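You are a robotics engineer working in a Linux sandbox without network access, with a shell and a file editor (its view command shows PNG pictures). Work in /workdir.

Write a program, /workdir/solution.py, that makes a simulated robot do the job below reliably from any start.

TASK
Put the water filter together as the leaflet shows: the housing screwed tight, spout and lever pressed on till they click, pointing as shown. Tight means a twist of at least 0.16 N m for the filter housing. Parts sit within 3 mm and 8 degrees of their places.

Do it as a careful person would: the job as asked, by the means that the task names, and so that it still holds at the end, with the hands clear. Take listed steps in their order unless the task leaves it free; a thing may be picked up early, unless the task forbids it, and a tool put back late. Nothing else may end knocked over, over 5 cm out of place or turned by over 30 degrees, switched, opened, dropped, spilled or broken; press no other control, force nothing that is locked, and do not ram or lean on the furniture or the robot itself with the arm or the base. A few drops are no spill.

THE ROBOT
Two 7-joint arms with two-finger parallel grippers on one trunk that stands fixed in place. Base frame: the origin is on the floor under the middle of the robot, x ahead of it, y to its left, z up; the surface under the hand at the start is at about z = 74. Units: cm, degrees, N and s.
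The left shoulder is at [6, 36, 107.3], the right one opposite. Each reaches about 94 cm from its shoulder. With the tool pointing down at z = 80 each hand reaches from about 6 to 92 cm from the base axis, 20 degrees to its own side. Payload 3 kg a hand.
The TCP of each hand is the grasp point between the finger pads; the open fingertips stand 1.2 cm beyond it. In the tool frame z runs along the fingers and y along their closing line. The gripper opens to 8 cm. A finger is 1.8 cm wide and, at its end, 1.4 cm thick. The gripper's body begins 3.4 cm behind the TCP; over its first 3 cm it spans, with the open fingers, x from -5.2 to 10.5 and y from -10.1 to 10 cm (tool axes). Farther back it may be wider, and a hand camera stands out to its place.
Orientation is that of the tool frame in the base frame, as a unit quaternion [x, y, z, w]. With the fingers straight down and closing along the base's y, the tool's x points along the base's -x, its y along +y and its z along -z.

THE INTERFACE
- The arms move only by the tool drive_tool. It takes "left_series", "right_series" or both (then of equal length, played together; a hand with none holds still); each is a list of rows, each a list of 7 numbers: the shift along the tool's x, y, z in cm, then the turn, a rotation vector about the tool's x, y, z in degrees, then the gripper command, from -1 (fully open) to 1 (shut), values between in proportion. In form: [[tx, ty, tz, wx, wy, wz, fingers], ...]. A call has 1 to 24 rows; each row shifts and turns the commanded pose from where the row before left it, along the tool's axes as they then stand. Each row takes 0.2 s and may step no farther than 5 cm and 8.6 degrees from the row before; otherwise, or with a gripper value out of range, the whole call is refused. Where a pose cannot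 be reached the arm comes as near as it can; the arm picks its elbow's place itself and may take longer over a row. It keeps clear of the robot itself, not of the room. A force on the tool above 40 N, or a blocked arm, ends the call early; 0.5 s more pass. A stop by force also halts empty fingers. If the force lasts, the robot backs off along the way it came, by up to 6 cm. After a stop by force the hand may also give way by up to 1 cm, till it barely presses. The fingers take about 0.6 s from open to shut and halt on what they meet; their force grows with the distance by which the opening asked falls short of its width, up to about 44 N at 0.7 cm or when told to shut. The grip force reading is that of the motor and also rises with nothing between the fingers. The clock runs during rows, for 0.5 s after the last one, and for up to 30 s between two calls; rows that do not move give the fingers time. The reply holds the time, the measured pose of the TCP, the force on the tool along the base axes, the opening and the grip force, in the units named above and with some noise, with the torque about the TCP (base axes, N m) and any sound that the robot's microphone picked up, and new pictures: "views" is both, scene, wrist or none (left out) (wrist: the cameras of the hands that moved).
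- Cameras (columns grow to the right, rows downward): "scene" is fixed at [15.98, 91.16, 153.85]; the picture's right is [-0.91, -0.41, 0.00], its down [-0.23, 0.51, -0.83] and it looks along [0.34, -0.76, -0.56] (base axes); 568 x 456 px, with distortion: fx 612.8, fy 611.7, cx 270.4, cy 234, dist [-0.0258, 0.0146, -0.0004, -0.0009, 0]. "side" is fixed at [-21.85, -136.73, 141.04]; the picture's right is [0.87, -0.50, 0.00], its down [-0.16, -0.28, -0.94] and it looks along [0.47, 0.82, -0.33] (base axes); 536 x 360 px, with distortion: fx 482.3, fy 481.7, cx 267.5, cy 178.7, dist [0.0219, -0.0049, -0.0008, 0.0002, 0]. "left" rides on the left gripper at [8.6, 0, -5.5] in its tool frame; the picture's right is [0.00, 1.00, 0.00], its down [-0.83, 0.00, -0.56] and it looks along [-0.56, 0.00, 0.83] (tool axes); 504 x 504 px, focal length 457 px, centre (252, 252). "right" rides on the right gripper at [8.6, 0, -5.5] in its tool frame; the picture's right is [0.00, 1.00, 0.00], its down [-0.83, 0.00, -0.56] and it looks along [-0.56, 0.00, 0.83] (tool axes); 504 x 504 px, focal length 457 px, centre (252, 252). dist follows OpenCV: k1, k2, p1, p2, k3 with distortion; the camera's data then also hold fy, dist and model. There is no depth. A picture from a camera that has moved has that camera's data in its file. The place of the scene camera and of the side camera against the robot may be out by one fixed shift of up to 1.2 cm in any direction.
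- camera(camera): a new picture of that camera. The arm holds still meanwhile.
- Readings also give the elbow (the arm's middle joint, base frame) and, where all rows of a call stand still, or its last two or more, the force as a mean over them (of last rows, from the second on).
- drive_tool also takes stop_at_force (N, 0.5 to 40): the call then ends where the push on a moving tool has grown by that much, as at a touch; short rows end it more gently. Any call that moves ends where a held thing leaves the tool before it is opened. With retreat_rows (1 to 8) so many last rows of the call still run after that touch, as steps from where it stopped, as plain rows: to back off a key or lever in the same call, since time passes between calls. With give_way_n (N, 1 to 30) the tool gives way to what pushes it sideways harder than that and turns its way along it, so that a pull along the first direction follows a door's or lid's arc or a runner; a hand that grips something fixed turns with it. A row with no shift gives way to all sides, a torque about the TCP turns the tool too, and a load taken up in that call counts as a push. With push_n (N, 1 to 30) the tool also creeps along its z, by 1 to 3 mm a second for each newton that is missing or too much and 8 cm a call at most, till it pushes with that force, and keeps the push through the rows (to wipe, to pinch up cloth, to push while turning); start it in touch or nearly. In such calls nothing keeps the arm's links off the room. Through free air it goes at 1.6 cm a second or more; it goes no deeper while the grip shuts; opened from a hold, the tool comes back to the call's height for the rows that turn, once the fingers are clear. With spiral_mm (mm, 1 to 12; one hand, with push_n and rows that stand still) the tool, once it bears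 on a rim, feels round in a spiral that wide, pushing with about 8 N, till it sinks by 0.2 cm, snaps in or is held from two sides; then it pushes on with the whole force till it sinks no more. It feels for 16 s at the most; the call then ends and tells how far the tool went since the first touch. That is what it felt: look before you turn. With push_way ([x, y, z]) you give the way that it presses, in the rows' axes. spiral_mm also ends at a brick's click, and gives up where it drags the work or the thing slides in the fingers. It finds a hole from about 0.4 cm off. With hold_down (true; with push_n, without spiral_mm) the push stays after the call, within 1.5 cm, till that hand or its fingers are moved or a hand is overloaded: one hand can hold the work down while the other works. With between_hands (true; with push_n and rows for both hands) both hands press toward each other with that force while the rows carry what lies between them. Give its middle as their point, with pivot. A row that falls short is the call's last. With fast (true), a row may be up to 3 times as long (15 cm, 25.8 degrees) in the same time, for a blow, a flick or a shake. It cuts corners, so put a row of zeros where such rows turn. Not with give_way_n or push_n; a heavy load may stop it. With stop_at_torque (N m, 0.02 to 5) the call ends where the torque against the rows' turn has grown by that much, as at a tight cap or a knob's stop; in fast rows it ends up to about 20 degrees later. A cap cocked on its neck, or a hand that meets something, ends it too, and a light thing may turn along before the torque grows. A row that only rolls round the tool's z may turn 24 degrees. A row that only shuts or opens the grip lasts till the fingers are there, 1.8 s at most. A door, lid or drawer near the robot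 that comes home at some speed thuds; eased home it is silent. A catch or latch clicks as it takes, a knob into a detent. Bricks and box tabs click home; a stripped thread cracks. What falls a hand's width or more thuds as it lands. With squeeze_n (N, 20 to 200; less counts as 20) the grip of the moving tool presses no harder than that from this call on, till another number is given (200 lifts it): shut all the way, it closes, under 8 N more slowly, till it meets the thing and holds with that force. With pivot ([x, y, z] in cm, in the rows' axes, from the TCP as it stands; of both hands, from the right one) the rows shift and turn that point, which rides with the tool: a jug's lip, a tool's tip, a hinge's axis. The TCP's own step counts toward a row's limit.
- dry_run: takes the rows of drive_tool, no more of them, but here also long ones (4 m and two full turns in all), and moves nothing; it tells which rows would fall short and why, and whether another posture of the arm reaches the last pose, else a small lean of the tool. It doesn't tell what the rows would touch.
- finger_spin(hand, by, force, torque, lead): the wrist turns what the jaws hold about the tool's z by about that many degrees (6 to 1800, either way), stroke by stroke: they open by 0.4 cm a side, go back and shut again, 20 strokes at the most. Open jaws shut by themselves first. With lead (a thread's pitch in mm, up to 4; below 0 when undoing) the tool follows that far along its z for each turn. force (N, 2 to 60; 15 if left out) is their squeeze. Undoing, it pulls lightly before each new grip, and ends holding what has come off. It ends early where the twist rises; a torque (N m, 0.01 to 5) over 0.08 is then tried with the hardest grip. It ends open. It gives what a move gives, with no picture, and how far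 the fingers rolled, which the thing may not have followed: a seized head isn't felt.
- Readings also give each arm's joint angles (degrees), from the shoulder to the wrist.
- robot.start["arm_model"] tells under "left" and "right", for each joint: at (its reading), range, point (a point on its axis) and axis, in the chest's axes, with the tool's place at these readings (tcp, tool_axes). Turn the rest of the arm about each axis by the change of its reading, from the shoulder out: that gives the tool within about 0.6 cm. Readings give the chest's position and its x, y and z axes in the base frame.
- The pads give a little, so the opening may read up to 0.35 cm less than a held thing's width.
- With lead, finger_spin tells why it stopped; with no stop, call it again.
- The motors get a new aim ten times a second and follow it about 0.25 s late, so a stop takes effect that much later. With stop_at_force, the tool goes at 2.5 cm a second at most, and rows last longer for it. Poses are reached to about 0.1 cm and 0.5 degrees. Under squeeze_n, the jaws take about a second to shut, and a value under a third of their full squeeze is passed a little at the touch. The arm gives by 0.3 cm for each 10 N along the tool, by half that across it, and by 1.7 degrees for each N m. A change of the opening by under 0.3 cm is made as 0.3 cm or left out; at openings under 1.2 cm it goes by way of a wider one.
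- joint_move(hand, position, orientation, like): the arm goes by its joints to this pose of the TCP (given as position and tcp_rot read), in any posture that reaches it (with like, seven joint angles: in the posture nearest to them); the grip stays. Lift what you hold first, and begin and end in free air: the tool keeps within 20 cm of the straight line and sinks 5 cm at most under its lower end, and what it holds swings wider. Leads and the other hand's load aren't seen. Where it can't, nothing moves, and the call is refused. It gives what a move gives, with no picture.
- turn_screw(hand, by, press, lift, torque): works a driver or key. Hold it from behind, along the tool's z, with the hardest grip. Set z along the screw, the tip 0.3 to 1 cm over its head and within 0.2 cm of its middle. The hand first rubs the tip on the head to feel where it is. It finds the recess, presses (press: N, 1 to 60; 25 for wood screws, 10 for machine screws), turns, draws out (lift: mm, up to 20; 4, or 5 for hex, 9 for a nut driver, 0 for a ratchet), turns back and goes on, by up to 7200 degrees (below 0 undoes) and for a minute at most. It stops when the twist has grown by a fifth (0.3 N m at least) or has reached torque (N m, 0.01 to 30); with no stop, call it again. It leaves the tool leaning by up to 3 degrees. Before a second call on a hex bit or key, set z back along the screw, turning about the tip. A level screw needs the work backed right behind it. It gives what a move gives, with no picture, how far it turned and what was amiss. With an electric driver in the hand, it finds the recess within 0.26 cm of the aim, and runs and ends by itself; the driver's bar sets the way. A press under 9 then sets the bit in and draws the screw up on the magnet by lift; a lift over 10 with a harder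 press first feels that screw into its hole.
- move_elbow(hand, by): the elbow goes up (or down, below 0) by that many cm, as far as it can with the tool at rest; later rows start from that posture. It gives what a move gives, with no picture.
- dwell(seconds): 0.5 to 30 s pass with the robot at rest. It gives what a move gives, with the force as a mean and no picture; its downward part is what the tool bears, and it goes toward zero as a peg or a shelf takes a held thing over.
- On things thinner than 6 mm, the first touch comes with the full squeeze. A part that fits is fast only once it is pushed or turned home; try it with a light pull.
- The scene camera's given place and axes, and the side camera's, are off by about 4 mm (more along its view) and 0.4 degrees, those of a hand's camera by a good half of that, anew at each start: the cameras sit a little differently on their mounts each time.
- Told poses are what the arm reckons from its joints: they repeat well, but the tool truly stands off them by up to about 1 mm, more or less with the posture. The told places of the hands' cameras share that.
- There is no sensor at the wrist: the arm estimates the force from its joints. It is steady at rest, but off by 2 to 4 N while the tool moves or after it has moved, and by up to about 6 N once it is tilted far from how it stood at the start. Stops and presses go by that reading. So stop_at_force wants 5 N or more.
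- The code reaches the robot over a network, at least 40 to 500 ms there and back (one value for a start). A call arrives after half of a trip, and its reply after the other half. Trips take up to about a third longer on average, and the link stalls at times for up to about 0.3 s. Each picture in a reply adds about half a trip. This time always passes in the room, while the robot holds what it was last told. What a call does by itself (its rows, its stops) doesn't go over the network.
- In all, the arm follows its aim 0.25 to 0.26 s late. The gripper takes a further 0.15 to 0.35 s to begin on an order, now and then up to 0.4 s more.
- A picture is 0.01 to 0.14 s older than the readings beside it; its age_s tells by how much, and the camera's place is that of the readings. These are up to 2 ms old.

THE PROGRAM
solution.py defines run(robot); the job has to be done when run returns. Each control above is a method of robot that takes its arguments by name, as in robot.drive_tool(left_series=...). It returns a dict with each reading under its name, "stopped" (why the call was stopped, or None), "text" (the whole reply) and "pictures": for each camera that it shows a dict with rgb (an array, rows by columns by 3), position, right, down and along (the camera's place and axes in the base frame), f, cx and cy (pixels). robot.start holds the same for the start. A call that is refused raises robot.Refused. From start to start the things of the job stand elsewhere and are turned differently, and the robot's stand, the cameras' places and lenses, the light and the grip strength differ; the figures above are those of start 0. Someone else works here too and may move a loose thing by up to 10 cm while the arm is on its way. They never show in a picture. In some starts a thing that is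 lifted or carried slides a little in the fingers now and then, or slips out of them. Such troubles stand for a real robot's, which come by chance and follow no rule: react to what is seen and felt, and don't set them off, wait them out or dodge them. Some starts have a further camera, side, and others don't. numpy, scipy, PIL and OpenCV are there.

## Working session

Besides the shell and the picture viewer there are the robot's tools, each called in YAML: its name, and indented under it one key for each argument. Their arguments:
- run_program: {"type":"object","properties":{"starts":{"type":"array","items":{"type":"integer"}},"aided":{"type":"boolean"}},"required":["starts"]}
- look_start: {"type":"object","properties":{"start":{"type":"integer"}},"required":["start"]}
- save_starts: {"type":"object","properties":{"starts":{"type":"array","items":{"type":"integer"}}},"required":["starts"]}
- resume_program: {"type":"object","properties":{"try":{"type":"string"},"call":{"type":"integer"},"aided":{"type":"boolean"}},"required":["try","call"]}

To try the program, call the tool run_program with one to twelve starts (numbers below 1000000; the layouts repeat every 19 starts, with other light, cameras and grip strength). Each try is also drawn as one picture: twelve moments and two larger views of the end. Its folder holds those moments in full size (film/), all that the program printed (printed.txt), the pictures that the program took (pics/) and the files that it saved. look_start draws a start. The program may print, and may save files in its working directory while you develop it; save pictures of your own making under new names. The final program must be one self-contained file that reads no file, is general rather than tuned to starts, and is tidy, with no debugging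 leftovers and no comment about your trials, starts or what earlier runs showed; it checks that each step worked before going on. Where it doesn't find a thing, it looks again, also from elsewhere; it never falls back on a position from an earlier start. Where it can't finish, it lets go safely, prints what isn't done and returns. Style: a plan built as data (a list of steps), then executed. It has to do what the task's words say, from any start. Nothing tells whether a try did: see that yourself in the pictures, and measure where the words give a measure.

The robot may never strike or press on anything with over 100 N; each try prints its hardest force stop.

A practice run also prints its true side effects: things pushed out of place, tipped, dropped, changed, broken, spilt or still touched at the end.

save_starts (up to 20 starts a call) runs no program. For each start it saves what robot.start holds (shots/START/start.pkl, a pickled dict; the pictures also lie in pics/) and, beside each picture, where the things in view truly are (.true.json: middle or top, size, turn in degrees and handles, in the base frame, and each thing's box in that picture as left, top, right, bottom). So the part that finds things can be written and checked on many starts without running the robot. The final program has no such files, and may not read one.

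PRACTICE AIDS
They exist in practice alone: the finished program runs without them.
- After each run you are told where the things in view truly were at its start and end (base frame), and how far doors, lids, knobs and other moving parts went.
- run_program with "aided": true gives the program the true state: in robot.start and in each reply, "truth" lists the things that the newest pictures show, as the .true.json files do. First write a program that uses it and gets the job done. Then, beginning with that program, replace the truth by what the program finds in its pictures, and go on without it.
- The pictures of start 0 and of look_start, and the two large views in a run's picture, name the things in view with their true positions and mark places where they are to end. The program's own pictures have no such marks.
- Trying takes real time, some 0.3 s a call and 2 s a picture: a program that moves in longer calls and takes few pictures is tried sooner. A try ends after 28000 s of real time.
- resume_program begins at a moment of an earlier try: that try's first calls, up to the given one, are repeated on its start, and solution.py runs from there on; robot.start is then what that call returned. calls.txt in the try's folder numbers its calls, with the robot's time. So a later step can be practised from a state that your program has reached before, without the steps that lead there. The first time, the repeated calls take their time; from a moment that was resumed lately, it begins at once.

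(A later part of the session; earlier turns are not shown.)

```bash
cd /workdir/dev && cat src/i_job.py
```

```text
# ---------------------------------------------------------------- the plan

class Put(NamedTuple):
    """Putting one part in its place."""
    part: str
    seat: np.ndarray        # the part's pose in the frame of what it goes on
    grips: list
    equals: list            # turns after which the part is the same
    looks: tuple            # heights over the seat at which part and seat are compared; nothing touches above the last
    lower_to: float = 0.0   # height over the seat to which it is lowered
    short_by: float = 0.3   # how far above that it may come to a stop
    pushes: tuple = (6, 12)  # N with which it is lowered straight, before it feels round for the way in
    clicks: bool = False    # whether it is then pressed home, or let go
    on: str = "base"
    centre_on: str = None   # a seated part whose top guides this one
    squeeze: float = 9.0    # how far the jaws are asked to shut beyond the part's width

    @property
    def let_go_at(self):
        return 0.0 if self.clicks else self.lower_to

    def in_a_crowd(self):
        """The same step with the jaws opened less, and more turns of the hand to choose from."""
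        yaws = (0, -5, 5) if KINDS[self.part].round else (0,)
        return self._replace(grips=[grip._replace(slack=0.9) for grip in self.grips],
                             equals=[equal @ turn(Z, yaw) for equal in self.equals for yaw in yaws])

    def __str__(self):
        return f"press the {self.part} on till it clicks" if self.clicks else f"put the {self.part} on"


class Tighten(NamedTuple):
    """Screwing a part down by its knob, pressing on it so that the base does not turn along."""
    part: str
    seat: np.ndarray        # the part's pose in the frame of the base, before the first turn
    knob: Grip
    pitch: float            # cm a turn
    travel: float           # cm from where the thread takes to where the part bears
    push: float             # N
    twist: float            # N m

    def __str__(self):
        return f"screw the {self.part} tight"


SPINS = [turn(Z, spin) for spin in range(0, 360, 15)]


def either_way_up(height):
    return SPINS + [shift(z=height) @ UPSIDE_DOWN @ spin for spin in SPINS]


def spare_grips(shape, height, width, tilts, **more):
    """Grips for standing a part up or getting it out of a crowd."""
    return grips(shape, height, width, tilts=tilts, for_seating=False, **more)


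ASIDE = (-30, -15, 15, 30)
ON_THREAD = POST @ shift(z=3.4)

PLAN = [
    Put("seal", POST @ shift(z=2.6),
        grips(SEAL, 1.05, 2.6)
        + spare_grips(SEAL, 1.4, 2.6, (-45, -38))
        + spare_grips(SEAL, 1.2, 2.6, ASIDE),
        either_way_up(1.2), looks=(5.3, 3.7), lower_to=1.45, short_by=1.4, pushes=(6,), squeeze=0.35),
    Put("cartridge", POST @ shift(z=3.8),
        grips(CARTRIDGE, 4.2, 3.4)
        + spare_grips(CARTRIDGE, 5.9, 3.4, (-45, -50))
        + spare_grips(CARTRIDGE, 5.9, 3.4, (0, -70, -90) + ASIDE, cost=1.0),
        either_way_up(7.3), looks=(4.2, 2.5)),
    Put("sleeve", POST @ shift(z=2.6),
        grips(SLEEVE, 5.4, 5.0)
        + spare_grips(SLEEVE, 6.8, 5.0, (-45, -55))
        + spare_grips(SLEEVE, 7.2, 5.0, (0, -70, -90) + ASIDE, cost=1.0),
        either_way_up(8.4), looks=(10.8, 9.0), centre_on="cartridge"),
    Put("stopper", POST @ shift(z=10.1),
        grips(STOPPER, 2.4, 1.8)
        + spare_grips(STOPPER, 2.7, 1.8, ASIDE, cost=1.0),
        SPINS, looks=(3.6, 1.6), centre_on="cartridge"),
    Put("housing", ON_THREAD,
        grips(HOUSING, 12.2, 3.8)
        + spare_grips(HOUSING, 12.35, 3.8, (-45, -55, -65, -78, -90), depth=0.5)
        + spare_grips(HOUSING, 12.35, 3.8, (45, 55, 65), depth=0.5, cost=0.7)
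        + spare_grips(HOUSING, 9.0, 7.0, (-55, -70), depth=0.8, cost=2.0)
        + spare_grips(HOUSING, 6.0, 7.0, (-90, 90), depth=0.8, cost=2.0),
        SPINS, looks=(11.2, 1.1)),
    Tighten("housing", ON_THREAD, first(grips(HOUSING, 12.4, 3.8)), pitch=0.3, travel=0.75, push=16, twist=0.3),
    Put("spout", SOCKET @ shift(z=3.1),
        grips(SPOUT, 8.4, 0.9, tilts=(0, -6, 6, -12, 12))
        + grips(SPOUT, 8.4, 0.9, spins=(-15, 15, 165, 195), tilts=(0, -12, 12), cost=2.0)
        + spare_grips(SPOUT, 5.0, 0.9, (60, 55, -45, -40), spins=(90, 270), depth=1.0, cost=2.0),
        [UPRIGHT], looks=(4.0, 2.1), lower_to=0.25, clicks=True),
    Put("lever", STEM @ shift(z=3.15),
        grips(LEVER, 1.35, 2.5, spins=range(0, 360, 6), tilts=(-35, -30, -25, 0, 15, 20, 25, 30)),
        [UPRIGHT], looks=(3.8, 1.6), lower_to=0.3, short_by=0.25, clicks=True),
]

STATIONS = [[(34, 33, 20), (34, 6, 20), (52, 16, 14)],
            [(30, 18, 8), (44, 42, 10), (50, 4, 4), (54, 28, 8)]]
LIFT = 2.2
FOUND, STILL_THERE, SITS = 1.1, 0.85, 0.7
MOST_ROUNDS, MOST_TROUBLES, MOST_STROKES = 30, 8, 30


def station(x, y, pitch, height=50.0):
    """The tool pose that holds the camera over a point of the table, pitched forward."""
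    return shift(x, y, TABLE + height) @ turn(Y, -pitch) @ DOWN @ turn(Z, 90) @ inverse(CAMERA)


# ---------------------------------------------------------------- carrying it out

class Job:
    def __init__(self, robot):
        self.arms = {side: Arm(robot, side) for side in ("left", "right")}
        self.things, self.seated, self.unsure = {}, [], set(KINDS)
        self.top, self.leaflets, self.clutter = np.zeros(GROUND.shape[:2], bool), [], np.zeros((0, 3))
        self.sought, self.shunned, self.turned, self.faults = None, [], 0.0, []

    # -- knowing where things are

    def others(self, *names):
        return [thing for name, thing in self.things.items() if name not in names]

    def room(self, *without, leeway=0.0):
        return Room(self.others(*without) + self.leaflets, self.clutter, self.shunned, leeway)

    def note(self, name, thing):
        """Record where a thing is. What is seated rides with the base."""
        if name == "base" and self.seated:
            motion = thing.pose @ inverse(self.things["base"].pose)
            self.things.update({part: self.things[part].moved(motion) for part in self.seated})
        self.things[name] = thing
        self.unsure.discard(name)

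    def views_from(self, arm, poses):
        """Pictures from those of the tool poses that the arm can get to."""
        views = []
        for pose in filter(arm.reaches, poses):
            with contextlib.suppress(Blocked):
                self.swing(self.use(arm), pose)
                views.append(arm.look())
                views[-1].in_front += [arm.held] if arm.load else []
        return views

    def survey(self, places):
        """Look over the whole table with both hands."""
        views = [view for side, sign in (("left", 1), ("right", -1))
                 for view in self.views_from(self.arms[side], [station(x, sign * y, pitch) for x, y, pitch in places])]
        if not views:
            raise Trouble("no hand gets over the table")
        search = Search(views, [])
        self.top |= search.table_top()
        self.leaflets = self.leaflets or search.leaflets(self.top)
        search.account_for(*self.leaflets)
        self.recognise(search, self.top)
        self.clutter = search.clutter(self.top)

    def recognise(self, search, area):
        """Check the things that the views should show, and search the area for those that are missing."""
        loose = [name for name in KINDS if name not in self.seated]
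        for name in loose:
            thing = self.things.get(name)
            if thing is not None and any(view.shows(view.project(thing.hull)).mean() > 0.8 for view in search.views):
                score, seen = Search(search.views, self.others(name)).judge(thing)
                self.unsure.add(name)
                if score > FOUND:
                    self.note(name, seen)
        search.account_for(*self.others(*self.unsure))
        for name in [name for name in loose if name in self.unsure]:
            score, thing = 0.0, None
            if name == "spout" and "stand" not in self.unsure:
                in_stand = Thing(SPOUT, self.things["stand"].pose @ IN_STAND)
                self.things.setdefault(name, in_stand)
                score, thing = search.judge(in_stand)
            if score < STILL_THERE:
                score, thing = search.find(KINDS[name], area)
                if score < FOUND:
                    continue
            self.note(name, thing)
            search.account_for(thing)

    def look_near(self, name):
        """Look from above round the place where the thing was last."""
        x, y, _ = self.things[name].middle
        arm = self.arms["left" if y > 0 else "right"]
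        views = self.views_from(arm, [station(np.clip(x - 14, 30, 54), y + side, 16, 44) for side in (-7, 7)])
        if views:
            near = np.hypot(GROUND[..., 0] - x, GROUND[..., 1] - y) < 25
            self.recognise(Search(views, self.leaflets), self.top & near)

    def look_for(self, name):
        """Look where the thing was last, then over the whole table, then from other places."""
        self.sought = name
        if name in self.things:
            self.look_near(name)
        for places in STATIONS:
            if name in self.unsure:
                self.survey(places)
        if name in self.unsure:
            raise Trouble(f"the {name} is not to be seen")

    # -- getting about

    @property
    def holder(self):
        return next((arm for arm in self.arms.values() if arm.load), None)

    def use(self, arm):
        """Get the other arm out of this one's way."""
        for other in self.arms.values():
            if other is not arm and distance(other.aim, other.park) > 3:
                self.swing(other, other.park)
        return arm

    def swing(self, arm, goal):
        """Go to the goal by the joints, high above everything."""
        if not self.top.any() and arm.aim[2, 3] < CRUISE + 9:
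            arm.line(at_level(arm.aim, CRUISE + 10))
        up, down, joints = way_by_joints(arm, goal, self.room())
        arm.follow(up)
        arm.jump(down[0], joints)
        arm.follow(down[1:])

    def carry_to(self, arm, place):
        """Bring what the arm holds to the place, low over the table if it can be."""
        goal = place @ inverse(arm.load.pose)
        path = way_by_rows(self.use(arm), goal, self.room())
        if path is None:
            self.swing(arm, goal)
        else:
            arm.follow(path)

    def stops(self, name, here):
        """Poses in which a part can rest on its way: first standing, then as it is turned now; the nearest first."""
        if name == "spout":
            holes = [self.things["stand"].pose @ STAND_HOLE] if "stand" not in self.unsure else []
            return [hole @ turn(Z, yaw) for hole in holes for yaw in range(0, 360, 30)]
        kind, stops = KINDS[name], []
        inland = cv2.distanceTransform(self.top.astype(np.uint8), cv2.DIST_L2, 3) * CELL > 8
        spots = GROUND[::8, ::8][inland[::8, ::8]]
        spots = spots[np.argsort(np.linalg.norm(spots - here.middle, axis=1))]
        taken = np.vstack([self.room(name).points, self.clutter])[:, :2]
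        free = np.array([np.linalg.norm(taken - spot[:2], axis=1).min() for spot in spots])
        for tip in [UPRIGHT] + [LYING] * (kind.round and abs(lean(here.pose) - 90) < 30):
            rest = resting(kind.shape, tip)[0]
            roomy = spots[free > np.abs(carry(rest, kind.shape.hull)[:, :2]).max() + 3.5]
            yaws = [0] if kind.round and tip is UPRIGHT else range(0, 360, 60)
            stops += [frame(spot) @ turn(Z, yaw) @ rest for spot in roomy[:48 // len(yaws)] for yaw in yaws]
        return stops

    # -- taking a part

    def take(self, step, leg):
        """Go to the part, look at it from close by, grip it and lift it a little."""
        arm, name, grip = self.use(leg.arm), step.part, leg.grip
        self.swing(arm, raised(leg.start @ grip.tool, LOOK_FROM))
        arm.grip = grip
        arm.let_go()
        search = Search([arm.look()], self.others(name))
        score, thing = search.judge(Thing(KINDS[name].shape, leg.start), np.array([0.3, 0.3, 0.02, 0.2, 0.2, 3.0]))
        if not KINDS[name].round:
            score, thing = search.judge_turn(thing)
        self.unsure.add(name)
        if score < STILL_THERE - 0.15 * (name == self.sought):
            raise Trouble(f"the {name} is not where it was")
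        tool = thing.pose @ grip.tool
        tool = raised(tool, max(TABLE + 0.12 - lowest(tool, hand(arm.width))[0], 0))
        arm.line(raised(tool, LOOK_FROM - 2.5))
        if arm.feel_to(tool, 8, 0.25) > 0.3:
            raise Trouble(f"the hand met something on its way to the {name}")
        arm.close_on(name, step.squeeze)
        self.note(name, thing)
        del self.things[name]
        load = Thing(rubber_seal(arm.width + 0.04) if name == "seal" else thing.shape, inverse(arm.aim) @ thing.pose)
        arm.load = load.moved(shift(y=-carry(load.pose, carry(grip.tool, PAD_MIDDLE * Z))[1]))
        if name == "spout" and lean(thing.pose) < 10:
            self.draw_from_stand(step, arm)
        else:
            arm.line(raised(arm.aim, LIFT), stride=0.75)
            self.see_load(arm, arm.look())

    def draw_from_stand(self, step, arm):
        """Set the spout upright in its hole, so that it does not jam, and see that the stand stays behind."""
        peg = carry(arm.held.pose, 0.7 * Z)
        upright = frame(peg - 0.7 * Z) @ turn(Z, heading(arm.held.pose)) @ inverse(arm.load.pose)
        arm.follow(between(arm.aim, upright, swing=1.0) + between(upright, raised(upright, LIFT), stride=0.4))
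        view = arm.look()
        self.see_load(arm, view)
        if "stand" not in self.unsure:
            search = Search([view], self.others("stand") + [arm.held])
            stays, comes = [search.judge(self.things["stand"].moved(shift(z=z))) for z in (0, LIFT)]
            if comes[0] > stays[0]:
                arm.feel_to(upright, 6)
                self.release(step, arm, arm.held.pose)
                raise Trouble("the stand came up with the spout")
            self.note("stand", stays[1])

    def see_load(self, arm, view):
        """Find how the part sits in the fingers now: as before, or slid or swung in them."""
        hinge, search = arm.aim @ shift(z=PAD_MIDDLE), Search([view], self.others())
        score, kept = search.judge(arm.held, np.array([0.06, 0.02, 0.01, 0.5, 0.7, 1.5]), hinge)
        loose = np.array([0.25, 0.03, 0.3, 0.6, 5.0, 2.0])
        guesses = [arm.held.moved(shift(z=-drop)) for drop in (0, 0.8, 1.6, 2.4)]
        better, slid = max([search.judge(guess, loose, hinge) for guess in guesses], key=first)
        if better > score + (0.08 if distance(slid.pose, kept.pose) > 0.25 else 0.18):
            score, kept = better, slid
        arm.load = kept.moved(inverse(arm.aim))
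        return score

    # -- putting it down

    def seat_of(self, step):
        seat = self.things[step.on].pose @ step.seat
        if step.centre_on:
            guide = self.things[step.centre_on]
            seat[:2, 3] = carry(guide.pose, guide.shape.hull[:, 2].max() * Z)[:2]
        return seat

    def see_support(self, name, view, others, doubt):
        """Find the base or the stand in a close view."""
        thing, support = fit(self.things[name], [view], self.others(name) + others,
                             np.array([doubt, doubt, 0, 0, 0, 5 * doubt]))
        if support < 0.3:
            self.unsure.add(name)
            raise Trouble(f"the {name} is not where it was")
        self.note(name, thing)

    def tool_for(self, step, arm, place):
        """The tool pose that puts the held part at the place, with no needless turn of a round one."""
        if KINDS[step.part].round:
            place = place @ turn(Z, -heading(inverse(arm.held.pose) @ place))
        return place @ inverse(arm.load.pose)

    def release(self, step, arm, place):
        """Let go of the part, which then rests at the place."""
        self.note(step.part, Thing(KINDS[step.part].shape, place))
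        arm.let_go()
        arm.line(raised(arm.aim, LOOK_FROM), stride=1.5)

    def set_down(self, step, leg):
        """Rest the part at a stop and let go of it."""
        arm = leg.arm
        if step.part == "spout":
            self.insert(step._replace(on="stand", seat=inverse(self.things["stand"].pose) @ leg.end, lower_to=0.1), leg)
        else:
            self.carry_to(arm, raised(leg.end, 2.0))
            self.see_load(arm, arm.look())
            tool = self.tool_for(step, arm, leg.end)
            arm.line(raised(tool, 1.2))
            arm.feel_to(raised(tool, -0.3), 5, 0.12)
        self.release(step, arm, leg.end)

    def compare(self, step, arm, doubt):
        """See the held part and its seat in one picture. Gives the part's pose in the frame of the seat."""
        view = arm.look()
        self.see_support(step.on, view, [arm.held], doubt)
        self.see_load(arm, view)
        return inverse(self.seat_of(step)) @ arm.held.pose

    def line_up(self, step, arm):
        """Compare part and seat in pictures from lower and lower, till the part is right above it."""
        self.compare(step, arm, 0.35)
        for height in step.looks[-1:] * 3:
            tool = raised(self.tool_for(step, arm, self.seat_of(step)), height)
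            arm.line(at_level(tool, max(tool[2, 3], arm.aim[2, 3] - 0.5)))
            if arm.aim[2, 3] > tool[2, 3] + 0.05 and arm.feel_to(tool, 6, 0.25) > 0.3:
                raise Trouble(f"the {step.part} met something above its seat")
            miss = self.compare(step, arm, 0.12)
            if np.linalg.norm(miss[:2, 3]) < 0.1 and lean(arm.held.pose) < 1.0:
                return

    def insert(self, step, leg):
        """Carry the part over its seat, line it up and lower it, feeling for the way in if it meets a rim."""
        arm = leg.arm
        self.carry_to(arm, raised(leg.end, step.looks[0] - step.let_go_at))
        self.line_up(step, arm)
        tool = self.tool_for(step, arm, self.seat_of(step))
        arm.line(raised(tool, step.looks[-1] - 0.1))
        goal = raised(tool, step.lower_to)
        if all(arm.feel_to(goal, force, 0.15) > min(step.short_by, 0.3) for force in step.pushes):
            arm.feel_for_hole()
        if arm.pose[2, 3] > goal[2, 3] + step.short_by:
            raise Trouble(f"the {step.part} does not go down to its seat")

    def point_right(self, step, arm):
        """Let go of the part, which stands loose on its seat, to see which way it points; then turn it as need be."""
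        self.release(step, arm, raised(self.seat_of(step), step.lower_to))
        if not self.see_on_base(step.part, arm.look(), 0.35):
            self.unsure.add(step.part)
            raise Trouble(f"the {step.part} does not stand on its seat")
        seat = raised(self.seat_of(step), step.lower_to)
        off = heading(inverse(seat) @ self.things[step.part].pose)
        tool = seat @ turn(Z, off) @ arm.grip.tool
        arm.line(raised(tool, 2.5))
        if arm.feel_to(tool, 8, 0.25) > 0.3:
            raise Trouble(f"the hand met something on its way to the {step.part}")
        arm.close_on(step.part)
        if abs(off) > 1.5:
            arm.follow(between(arm.aim, seat @ arm.grip.tool, swing=2.0))

    def click(self, step, arm):
        """Press the part till it is heard to snap in."""
        for force in (26, 34):
            if not arm.clicked:
                arm.play([raised(arm.aim, -0.08 * k) for k in range(1, 25)], stop_at_force=force)
                arm.ease_off()

    def press_home(self, step, arm):
        """Point the part and press it in, with a new grip if it does not click."""
        for _ in range(3):
            if not arm.clicked:
                self.point_right(step, arm)
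                self.click(step, arm)
        if not arm.clicked:
            raise Trouble(f"the {step.part} does not click")

    def seat(self, step, leg):
        """Put the part on its seat, let go and look whether it sits there."""
        arm, name = leg.arm, step.part
        arm.clicked = False
        self.insert(step, leg)
        if step.clicks:
            self.press_home(step, arm)
        self.release(step, arm, self.seat_of(step))
        self.seated.append(name)
        seen = self.see_on_base(name, arm.look(), 0.35)
        off = abs(heading(inverse(self.seat_of(step)) @ self.things[name].pose))
        if step.clicks and seen and off > 8:
            self.faults.append(f"the {name} points {off:.0f} degrees off")
        if not step.clicks and not seen:
            self.rule_out_elsewhere(name)

    def see_on_base(self, name, view, doubt):
        """Find the base, and the part on it, in a close view. False if the part does not show clearly."""
        on_base = inverse(self.things["base"].pose) @ self.things[name].pose
        self.see_support("base", view, [], doubt)
        search, thing = Search([view], []), Thing(KINDS[name].shape, self.things["base"].pose @ on_base)
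        score, thing = search.judge(thing, np.array([0.08, 0.08, 0.15, 0.5, 0.5, 3.0]))
        if not KINDS[name].round:
            score, thing = search.judge_turn(thing)
        if score > SITS:
            self.note(name, thing)
        return score > SITS

    def rule_out_elsewhere(self, name):
        """A part that went on by feel but does not show clearly counts as seated if it lies nowhere around."""
        on_base = inverse(self.things["base"].pose) @ self.things[name].pose
        self.seated.remove(name)
        self.unsure.add(name)
        self.look_near(name)
        seat = self.things["base"].pose @ on_base
        if name not in self.unsure and distance(self.things[name].pose, seat) > 3:
            raise Trouble(f"the {name} has come off its seat")
        self.note(name, Thing(KINDS[name].shape, seat))
        self.seated.append(name)

    def next_leg(self, step):
        """Plan with room to spare if there is any, else with less."""
        here = self.holder.held if self.holder else self.things[step.part]
        seat, stops = raised(self.seat_of(step), step.let_go_at), self.stops(step.part, here)
        for way, leeway in ((step, 0.0), (step.in_a_crowd(), 0.1), (step.in_a_crowd(), 0.7)):
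            leg = plan_leg(list(self.arms.values()), way, here.pose, seat, stops, self.room(step.part, leeway=leeway))
            if leg:
                return leg
        self.survey(STATIONS[0])
        raise Trouble(f"no hand can bring the {step.part} to its seat")

    def put(self, step):
        """Do what the part needs next: look for it, take it, or put it down. True once it is seated."""
        missing = self.unsure & {"base", step.part}
        if missing:
            self.look_for(min(missing))
        elif step.part not in self.seated:
            leg = self.next_leg(step)
            self.shunned.append((leg.arm, (leg.end if self.holder else leg.start) @ leg.grip.tool))
            (self.take if not self.holder else self.seat if leg.to_seat else self.set_down)(step, leg)
            self.shunned.pop()
        return step.part in self.seated

    # -- screwing

    def screwed(self, step):
        """The pose of the part as far as it is screwed down."""
        return raised(self.things["base"].pose @ step.seat, -min(step.pitch * self.turned / 360, step.travel))

    def knob_of(self, step, arm):
        """The tool pose on the knob, with the wrist as it stands."""
        tool = self.screwed(step) @ step.knob.tool
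        return tool @ turn(Z, heading(inverse(tool) @ arm.aim))

    def go_to_knob(self, step):
        """Bring the hand that is best placed over the knob, unless one is there already. Gives its arm."""
        arm = min(self.arms.values(), key=lambda arm: distance(arm.aim, self.screwed(step)))
        if distance(arm.aim, raised(self.knob_of(step, arm), LOOK_FROM)) > 3:
            reach = Reach(list(self.arms.values()), self.screwed(step), SPINS, [step.knob], self.room(step.part))
            leg = best_leg(reach, reach, [step.knob])
            if not leg:
                raise Trouble(f"no hand can reach the knob of the {step.part}")
            arm = self.use(leg.arm)
            self.swing(arm, raised(leg.start @ step.knob.tool, LOOK_FROM))
            self.see_support("base", arm.look(), [], 0.35)
        arm.grip = step.knob
        arm.let_go()
        return arm

    def grip_anew(self, step, arm):
        """Turn the open hand back as far as the wrist goes, clear of the part, and grip the knob."""
        arm.line(raised(self.knob_of(step, arm), 0.5))
        arm.roll(12 - arm.roll_room(-1), 22)
        arm.line(self.knob_of(step, arm))
        arm.close_on(step.part)

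    def stroke(self, step, arm, degrees, rate, pressing):
        """Turn the knob while pressing on it, with a new grip if need be. True if the twist stopped the stroke."""
        if arm.roll_room(1) < 30:
            arm.play([raised(arm.aim, 0.05 * step.push * pressing)])
            arm.let_go()
            arm.aim = arm.pose
            self.grip_anew(step, arm)
        room = arm.roll_room(1)
        stopped = arm.roll(min(degrees, room - 8), rate, wait=4, push_n=step.push, stop_at_torque=step.twist)
        self.turned += room - arm.roll_room(1)
        return "torque" in str(stopped)

    def tighten(self, step):
        """Turn the part in strokes, slowly near the end, till it is down and two strokes in a row meet the twist."""
        if "base" in self.unsure:
            self.look_for("base")
        arm = self.go_to_knob(step)
        self.grip_anew(step, arm)
        expected, firm = 360 * step.travel / step.pitch, 0
        for _ in range(MOST_STROKES):
            free_run = expected - 140 - self.turned
            degrees, rate = (20, 2) if firm else (80, 4) if free_run < 30 else (min(free_run, 200), 10)
            firm = firm + 1 if self.stroke(step, arm, degrees, rate, not firm) else 0
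            if firm == 2 or self.turned > expected + 400:
                break
        if firm < 2:
            raise Trouble(f"the {step.part} does not get tight")
        if self.turned < expected - 330:
            back = min(90, arm.roll_room(-1) - 8)
            arm.roll(-back, 6)
            self.turned -= back
            raise Trouble(f"the {step.part} binds before it is down")
        self.release(step, arm, raised(self.things["base"].pose @ step.seat, -step.travel))
        self.see_on_base(step.part, arm.look(), 0.5)
        return True

    # -- going through the plan

    def back_off(self):
        """Take the hands up and away from whatever they touch."""
        for arm in self.arms.values():
            if arm.aim[2, 3] < CRUISE:
                if arm.grip and not arm.load:
                    arm.let_go()
                arm.line(raised(arm.aim, 4), stride=1.5)

    def note_drop(self, step):
        arm = self.holder
        self.things[step.part], arm.load = Thing(KINDS[step.part].shape, arm.held.pose), None
        self.unsure.add(step.part)

    def do(self, step):
        """Work at the step till it is done. After a trouble, back off and go on from what is seen then."""
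        work, troubles, shaken = self.put if isinstance(step, Put) else self.tighten, [], False
        for _ in range(MOST_ROUNDS):
            try:
                if shaken:
                    shaken = False
                    self.back_off()
                if work(step):
                    return
            except Trouble as trouble:
                if isinstance(trouble, Dropped):
                    self.note_drop(step)
                troubles, shaken = troubles + [trouble], True
                if len(troubles) == MOST_TROUBLES:
                    break
        raise Trouble(troubles[-1] if troubles else "it makes no headway")

    def put_away(self, step):
        """Rest what a hand still holds on the table, or else on whatever is under it."""
        arm = self.holder
        here = [arm.grip._replace(tool=inverse(arm.load.pose))]
        for stop in self.stops(step.part, arm.held):
            leg = best_leg(Hold(arm), Reach([arm], stop, step.equals, here, self.room()), here)
            if leg:
                return self.set_down(step, leg)
        arm.feel_to(raised(arm.aim, TABLE - lowest(arm.aim, arm.bodies)[0]), 6)
        return self.release(step, arm, arm.held.pose)

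    def wind_up(self, step):
        """Leave the hands empty and clear of the work, as far as that can be done."""
        chores = [self.back_off, lambda: self.holder and self.put_away(step)]
        for chore in chores + [functools.partial(self.use, arm) for arm in self.arms.values()]:
            try:
                chore()
            except Dropped:
                self.note_drop(step)
            except Trouble as trouble:
                self.faults.append(str(trouble))


def run(robot):
    job = Job(robot)
    for number, step in enumerate(PLAN):
        try:
            job.do(step)
        except Trouble as trouble:
            job.faults += [f"{step}: {trouble}"] + [str(later) for later in PLAN[number + 1:]]
            break
    job.wind_up(step)
    for fault in job.faults:
        print("Not done:", fault)
```

```bash
cd /workdir/dev && cat src/e_vision.py src/f_find.py
```

```text
# ---------------------------------------------------------------- pictures

PAINTS = {name: np.uint16(1 << bit) for bit, name in enumerate(
    ["any", "table", "chrome", "red", "wood", "blue", "glass", "pale", "dark"])}


def filled(like, pixels):
    """A mask as large as `like`, with the convex hull of the pixels set."""
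    corners = cv2.convexHull(np.rint(np.clip(pixels, -2000, 2000) * 16).astype(np.int32))
    return cv2.fillConvexPoly(np.zeros(like.shape[:2], np.uint8), corners, 1, shift=4)


class View:
    """A picture of a hand camera, with the pose that it was taken from and what of the robot is in the way."""

    def __init__(self, picture, pose, in_front):
        self.rgb, self.focal = picture["rgb"], picture["f"]
        self.centre = np.array([picture["cx"], picture["cy"]]) - 0.5
        self.size = np.array(self.rgb.shape[1::-1])
        self.pose, self.eye, self.in_front = pose, pose[:3, 3], in_front
        self.smooth = cv2.GaussianBlur(self.rgb.astype(np.float32), (0, 0), 0.8)

    def project(self, points):
        p = (points - self.eye) @ self.pose[:3, :3]
        return p[..., :2] / np.maximum(p[..., 2:], 0.1) * self.focal + self.centre

    def faces(self, points):
        return bool(((points - self.eye) @ self.pose[:3, 2]).max() > 1)

    def shows(self, pixels, margin=0):
        return ((pixels >= margin) & (pixels <= self.size - 1 - margin)).all(-1)

    def scale(self, point):
        """Pixels to the centimetre at a point."""
        return self.focal / max((point - self.eye) @ self.pose[:3, 2], 5.0)

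    def sample(self, layer, pixels, border=cv2.BORDER_REPLICATE):
        return cv2.remap(layer, pixels.astype(np.float32), None, cv2.INTER_LINEAR, borderMode=border)

    def silhouette(self, things):
        """Which pixels the things cover."""
        cover = np.zeros(self.rgb.shape[:2], np.uint8)
        for thing in things:
            for solid in thing.shape.solids:
                corners = carry(thing.pose, solid.hull)
                cover |= filled(cover, self.project(corners)) * self.faces(corners)
        return cover > 0

    def paints(self):
        """For each pixel the paints that it may have, as bits. Colours are taken against the wood of the table."""
        tone = np.log(self.smooth + 4)
        red, blue = tone[..., 0] - tone[..., 1], tone[..., 2] - tone[..., 1]
        wood = (red > 0) & (red < 0.3) & (blue > -0.7) & (blue < -0.12) & (red < -0.9 * blue)
        tone -= np.median(tone[wood], axis=0) if wood.mean() > 0.03 else np.log([150, 130, 100])
        red, cold, light = tone[..., 0] - tone[..., 1], tone[..., 2] - tone[..., 0], tone[..., 1]
        table = (np.abs(cold) < 0.11) & (np.abs(red) < 0.09) & (light > -0.9)
        masks = {"table": table, "chrome": ~table | (np.abs(light) > 0.4), "red": (red > 0.4) & (cold < -0.25),
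                 "wood": (cold < -0.15) & (red > 0.08) & (red < 0.4), "blue": cold > 0.7,
                 "glass": (cold > 0.33) & (light > -0.9), "pale": (cold > 0.11) & (cold < 0.52) & (light > -0.7),
                 "dark": (light < -0.55) & (cold > 0.05) & (cold < 0.7)}
        return sum(mask * PAINTS[name] for name, mask in masks.items())

    def edge_strength(self, pixels, across, reach):
        """How strong an edge runs across each given way, at half pixels from -reach to reach. From 0 to 1."""
        steps = np.arange(-reach - 1, reach + 1.1, 0.5)[:, None]
        sideways = across[:, None, ::-1] * (1, -1)
        line = pixels[:, None] + steps * across[:, None]
        colours = np.mean([self.sample(self.smooth, line + k * sideways) for k in (-1.5, 0.0, 1.5)], axis=0)
        change = np.linalg.norm(colours[:, 4:] - colours[:, :-4], axis=2) / (colours[:, 2:-2].mean(2) + 40)
        return change ** 2 / (change ** 2 + 0.07 ** 2) * 0.8 + 0.2 * change / (change + 0.5)


# ---------------------------------------------------------------- fitting a shape to the edges in pictures

class Outline:
    """The visible edges of a thing in some views, and how they would move with it about the frame `hinge`."""

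    def __init__(self, thing, views, others, hinge, reach):
        self.reach = reach
        rates, strengths = [np.zeros((0, 6))], [np.zeros((0, 4 * reach + 1))]
        for view in views:
            points, ways = thing.shape.edges(carry(inverse(thing.pose), view.eye))
            points, ways = carry(thing.pose, points), ways @ thing.pose[:3, :3].T
            seen = view.shows(view.project(points), 3)
            for blocker in others + view.in_front:
                seen[seen] = ~blocker.hides(points[seen], view.eye)
            if not seen.any():
                continue
            points, ways = points[seen], ways[seen]
            pixels = view.project(points)
            across = unit(view.project(points + 0.01 * ways) - pixels)[:, ::-1] * (1, -1)
            axes = hinge[:3, :3].T
            flows = list(axes) + [np.radians(np.cross(axis, points - hinge[:3, 3])) for axis in axes]
            rates.append(np.column_stack([((view.project(points + 0.01 * flow) - pixels) * across).sum(1) / 0.01
                                          for flow in flows]))
            strengths.append(view.edge_strength(pixels, across, reach))
        self.rates, strength = np.vstack(rates), np.vstack(strengths)
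        self.count = len(self.rates)
        before, here, after = strength[:, :-2], strength[:, 1:-1], strength[:, 2:]
        self.peaks = np.where((here > before) & (here >= after), here, 0.0)
        self.places = (np.arange(1 - 2 * reach, 2 * reach)
                       + np.clip((before - after) / np.minimum(2 * (before + after - 2 * here), -1e-9), -1, 1)) / 2

    def search(self, doubt):
        """The change, out of a grid over the three most doubtful ways, that lays most edges on edges."""
        sway = doubt * np.sqrt(np.mean(self.rates ** 2, axis=0))
        ways = [k for k in np.argsort(-sway)[:3] if sway[k] > 0.7]
        counts = [int(np.clip(2 * sway[k], 2, 9)) for k in ways]
        changes = np.zeros((int(np.prod([2 * n + 1 for n in counts])), 6))
        changes[:, ways] = list(itertools.product(*[np.linspace(-2.5, 2.5, 2 * n + 1) for n in counts]))
        blur = max([1.0] + [1.5 * sway[k] / n for k, n in zip(ways, counts)])
        bell = np.exp(-0.5 * (np.arange(-int(5 * blur), int(5 * blur) + 1) / (2 * blur)) ** 2)
        worth = np.max([w * np.roll(self.peaks, k - len(bell) // 2, 1) for k, w in enumerate(bell)], axis=0)
        some = np.arange(0, self.count, self.count // 400 + 1)
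        bins = np.rint(2 * (changes * doubt) @ self.rates[some].T).astype(int) + 2 * self.reach - 1
        score = worth[some, np.clip(bins, 0, worth.shape[1] - 1)].mean(1) - 0.004 * (changes ** 2).sum(1)
        return changes[score.argmax()] * doubt

    def nearest(self, change, slack):
        """For each point after the change: the pixels to its likeliest edge, and how much that counts."""
        misses = self.places - (self.rates @ change)[:, None]
        worth = self.peaks / (1 + (misses / slack) ** 2)
        pick = np.arange(self.count), worth.argmax(1)
        return misses[pick], worth[pick] / (1 + (misses[pick] / slack) ** 2)

    def settle(self, doubt, so_far, slack):
        """The change that weighs the edges against the pose first believed, which lies `so_far` behind."""
        change, belief = np.zeros(6), np.diag(doubt ** -2.0)
        for wide in (2.0, 1.5, 1.0, 1.0):
            misses, weights = self.nearest(change, wide * slack)
            weighted = self.rates.T * weights * min(1.0, 60 / self.count)
            change += np.linalg.solve(weighted @ self.rates + belief, weighted @ misses - belief @ (so_far + change))
        return change


def fit(thing, views, others, doubt, hinge=None, solid=True):
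    """Lay the thing on the pictures' edges. Gives it, and the share of its visible edges that the pictures bear out.

    `doubt` is how far it may be off, along (cm) and about (degrees) the axes of `hinge`.
    """
    hinge = frame(thing.middle) if hinge is None else hinge
    doubt, total = np.maximum(doubt, 1e-4), np.zeros(6)
    slack = 1.0 if len(views) == 1 else 1.8
    size = np.linalg.norm(thing.hull - hinge[:3, 3], axis=1).max()
    sway = max(doubt[:3].max(), np.radians(doubt[3:].max()) * size) * max(view.scale(thing.middle) for view in views)
    now = thing
    for search in (1.0, 0.25, 0.0, 0.0):
        outline = Outline(now, views, others + [now] * solid, hinge, int(min(3 * search * sway, 90)) + 6)
        if outline.count < 12:
            return thing, 0.0
        total += outline.search(search * doubt) if search else outline.settle(doubt, total, slack)
        now = thing.moved(hinge @ frame(total[:3]) @ turn(total[3:], 1) @ inverse(hinge))
    return now, float(outline.nearest(np.zeros(6), 2 * slack)[1].mean())


# ---------------------------------------------------------------- finding things

CELL = 0.5
GROUND = np.stack(np.meshgrid(spread(15, 110, CELL), spread(-75, 75, CELL), [TABLE], indexing="ij"), -1)[:, :, 0]
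ON_TABLE = np.array([0.4, 0.4, 0.02, 0.1, 0.1, 4.0])
TUMBLED = np.array([0.4, 0.4, 0.15, 2.0, 2.0, 4.0])
TRAYS = {BASE: PAINTS["red"] | PAINTS["blue"], STAND: PAINTS["red"] | PAINTS["blue"] | PAINTS["pale"]}


def blurred(layer, width):
    return cv2.GaussianBlur(layer.astype(np.float32), (0, 0), width / CELL)


def settled(thing, trays):
    """The thing as it comes to rest on the table and on the trays under it."""
    middle, points = thing.middle, thing.skin
    columns = np.repeat(points[:, None], 40, axis=1)
    columns[..., 2] = TABLE + np.linspace(0, 3.9, 40)
    tops = [np.where(tray.gap(columns) < -0.25, columns[..., 2] + 0.3, TABLE).max(1) for tray in trays]
    lifts = np.max(tops + [np.full(len(points), TABLE)], axis=0) - points[:, 2]
    slopes = np.array(list(itertools.product(np.linspace(-0.4, 0.4, 33), repeat=2)))
    rises = (lifts - slopes @ (points - middle)[:, :2].T).max(1)
    best = np.argmin(rises + 0.05 * np.linalg.norm(slopes, axis=1))
    tip = turn(np.cross([*slopes[best], 0], Z), np.degrees(1))
    return thing.moved(frame(middle + rises[best] * Z) @ tip @ frame(-middle))


class Search:
    """Looks through some views for things, leaving out the pixels that known things account for."""

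    def __init__(self, views, known):
        self.views, self.known = views, []
        self.codes = [np.where(view.silhouette(view.in_front), 0, view.paints | PAINTS["any"]) for view in views]
        self.account_for(*known)

    def account_for(self, *things):
        """Leave out the pixels of the things, except for paints that must be of something that lies on them."""
        self.known += things
        for (view, codes), thing in itertools.product(zip(self.views, self.codes), things):
            codes[view.silhouette([thing])] &= TRAYS.get(thing.shape, 0)

    def from_above(self, paint, height):
        """For each cell, at a height over the table: in how many views it has the paint, and how many show it."""
        counts = 0
        for view, codes in zip(self.views, self.codes):
            layers = np.float32(np.dstack([codes & PAINTS[paint], codes & (PAINTS[paint] | PAINTS["any"])]) > 0)
            counts = counts + view.sample(layers, view.project(GROUND + height * Z), cv2.BORDER_CONSTANT)
        return counts[..., 0], counts[..., 1]

    def likeness(self, thing, offsets=np.zeros((1, 3))):
        """At each offset: the share of the silhouette with the right paint, less the share of its halo with it."""
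        breadth = np.prod(np.sort(np.ptp(thing.shape.hull, axis=0))[:2])
        grain, tally = np.clip(breadth / 80, 0.2, 0.5), np.zeros((4, len(offsets)))
        halo = int(round(0.7 / grain))
        for view, codes in zip(self.views, self.codes):
            corners, step = view.project(thing.hull), grain * view.scale(thing.middle)
            if not view.shows(corners, -10).any() or np.ptp(corners) > 1500:
                continue
            low = corners.min(0) - (halo + 1) * step
            wanted = np.zeros(np.ceil(np.ptp(corners, axis=0)[::-1] / step).astype(int) + 2 * halo + 3, np.uint16)
            holes = np.zeros_like(wanted)
            for solid in thing.shape.solids:
                cover = filled(holes, (view.project(carry(thing.pose, solid.hull)) - low) / step)
                wanted |= cover * PAINTS[solid.paint]
                if solid.bore and solid.paint == "pale":
                    holes |= filled(holes, (view.project(carry(thing.pose, solid.mouth)) - low) / step)
            around = (cv2.dilate(wanted, np.ones((2 * halo + 1,) * 2)) > 0) & (wanted == 0)
            shifts = view.project(thing.middle + offsets) - view.project(thing.middle)
            for row, cells in ((0, (wanted > 0) & (holes == 0)), (2, around)):
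                pixels = low + np.argwhere(cells)[:, ::-1] * step + shifts[:, None]
                seen = cv2.remap(codes, pixels.astype(np.float32), None, cv2.INTER_NEAREST)
                paint = np.bitwise_or.reduce(wanted, axis=None) if row else wanted[cells]
                counts = np.count_nonzero([seen & paint, seen & (paint | PAINTS["any"])], axis=2)
                tally[row:row + 2] += counts * grain ** 2
        return tally[0] / np.maximum(tally[1], 0.3 * breadth) - 0.7 * tally[2] / (tally[3] + 0.3)

    def spots(self, kind, rest, area):
        """The few places in the area with a patch of the kind's paint and size."""
        hull = carry(rest, kind.shape.hull)
        width = np.sqrt(np.prod(np.ptp(hull[:, :2], axis=0))) / 2
        painted, shown = self.from_above(kind.paint, hull[:, 2].max() * 0.55)
        share = [blurred(painted, w) / (blurred(shown, w) + 0.1) for w in (0.7 * width, 1.7 * width)]
        patch = share[0] - share[1]
        peaks = np.argwhere((patch == cv2.dilate(patch, np.ones((7, 7)))) & (patch > 0.08) & (shown > 0.9) & area)
        return [GROUND[i, j] for i, j in peaks[np.argsort(-patch[tuple(peaks.T)])][:8]]

    def patches(self, kind, rest, area):
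        """For each spot and yaw, the best likeness near the spot and the thing that has it."""
        reach = 1.0 + np.ptp(carry(rest, kind.shape.hull)[:, :2], axis=0).max() / 5
        offsets = np.array(list(itertools.product(*[np.linspace(-reach, reach, 11)] * 2, [0])))
        yaws = [0] if kind.round and abs(rest[2, 2]) > 0.99 else range(0, 360, 15)
        for spot, yaw in itertools.product(self.spots(kind, rest, area), yaws):
            thing = Thing(kind.shape, frame(spot) @ turn(Z, yaw) @ rest)
            scores = self.likeness(thing, offsets)
            yield scores.max(), thing.moved(frame(offsets[scores.argmax()]))

    def streaks(self, kind, rest, area):
        """For each yaw, how well the outline of a thin thing lies on a streak of its paint at best, and the thing."""
        layers = [painted / (shown + 0.1) for painted, shown in (self.from_above(kind.paint, z) for z in (0.6, 1.8))]
        for share, yaw in itertools.product(layers, range(0, 360, 8)):
            thing, outline = Thing(kind.shape, turn(Z, yaw) @ rest), np.zeros((41, 41), np.uint8)
            outline[tuple(np.rint(thing.skin[:, :2] / CELL + 20).astype(int).T)] = 1
            halo = cv2.dilate(outline, np.ones((5, 5))) - outline
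            match = cv2.filter2D(share, -1, outline / outline.sum() - halo / halo.sum()) * area
            yield 1.6 * match.max(), thing.moved(frame(GROUND[np.unravel_index(match.argmax(), match.shape)]))

    def judge(self, thing, doubt=ON_TABLE, hinge=None):
        """Fit the thing to the edges. Gives a score, which is about 1.5 for a true find, and the thing."""
        thing, support = fit(thing, self.views, self.known, doubt, hinge)
        return self.likeness(thing)[0] + support, thing

    def judge_at_rest(self, thing):
        """Judge a thing that lies on the table, or wholly or partly on a tray."""
        trays = [other for other in self.known if other.shape in TRAYS]
        score, thing = self.judge(thing)
        if any(tray.gap(thing.skin).min() < -0.3 for tray in trays) or thing.shape is SPOUT:
            for _ in range(2):
                score, thing = self.judge(settled(thing, trays), TUMBLED)
        return score, thing

    def judge_turn(self, thing):
        """Judge a thing whose place is known well after small turns about the vertical, and take the best."""
        hinge = frame(thing.pose[:3, 3])
        turned = [thing.moved(hinge @ turn(Z, yaw) @ inverse(hinge)) for yaw in (-8, -4, 0, 4, 8)]
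        return max([self.judge(guess, np.array([0.05, 0.05, 0.02, 0.2, 0.2, 1.5])) for guess in turned], key=first)

    def find(self, kind, area):
        """The score and the place of the likeliest thing of this kind in the area."""
        judged = [(0.0, None)]
        for number, rest in enumerate(resting(kind.shape, *kind.tips)):
            guesses = (self.streaks if kind.thin else self.patches)(kind, rest, area)
            for likeness, guess in sorted(guesses, key=first)[::-1][:4]:
                if likeness > max(0.3, max(judged, key=first)[0] - 1.0):
                    score, thing = self.judge_at_rest(guess)
                    judged.append((score - 0.08 * (number > 0), thing))
        return max(judged, key=first)

    def table_top(self):
        """The cells within the edges of the table."""
        wood, shown = self.from_above("table", 0)
        sure = cv2.morphologyEx((wood > 0.75 * shown + 0.1).astype(np.uint8), cv2.MORPH_OPEN, np.ones((5, 5)))
        _, labels, stats, _ = cv2.connectedComponentsWithStats(sure)
        wood = np.isin(labels, 1 + np.flatnonzero(stats[1:, cv2.CC_STAT_AREA] * CELL ** 2 > 200))
        return np.outer(wood.any(1), wood.any(0))

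    def clutter(self, top):
        """Points of what else may stand on the table: where no view sees through to the wood."""
        points = []
        for height in (1.5, 3.5, 5.0):
            wood, shown = self.from_above("table", height)
            hidden = (wood < 0.3) & (shown > 0.7) & top
            taken = cv2.morphologyEx(hidden.astype(np.uint8), cv2.MORPH_OPEN, np.ones((4, 4)))
            points.append(GROUND[::3, ::3][taken[::3, ::3] > 0] + height * Z)
        return np.vstack(points)

    def leaflets(self, top):
        """The leaflets: paper that rises behind a long straight foot on the table top."""
        (table, shown), (paper, _) = self.from_above("table", 0), self.from_above("pale", 0)
        table, paper = [(layer / (shown + 1e-3)).astype(np.float32) for layer in (table, paper)]
        foot = np.roll(table * top, 2, 0) * np.roll(paper, -2, 0) * np.roll(paper, -6, 0)
        foot -= 0.5 * np.roll(table, -2, 0) + 0.5 * np.roll(table, -6, 0)
        yaws, steps, lengths = range(-14, 15), spread(-21, 21, CELL), []
        for yaw in yaws:
            line = np.zeros((len(steps),) * 2, np.float32)
            cells = carry(turn(Z, yaw), np.outer(steps, Y))[:, :2] / CELL + len(steps) // 2
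            np.add.at(line, tuple(np.rint(cells).astype(int).T), CELL)
            lengths.append(cv2.filter2D(foot, -1, line, borderType=cv2.BORDER_CONSTANT) - 0.03 * abs(yaw))
        lengths, found = np.array(lengths), []
        while lengths.max() > 7:
            k, i, j = np.unravel_index(lengths.argmax(), lengths.shape)
            found.append(Thing(LEAFLET, frame(GROUND[i, j]) @ turn(Z, yaws[k])))
            lengths[:, :, max(j - len(steps), 0):j + len(steps)] = 0
        return found
```

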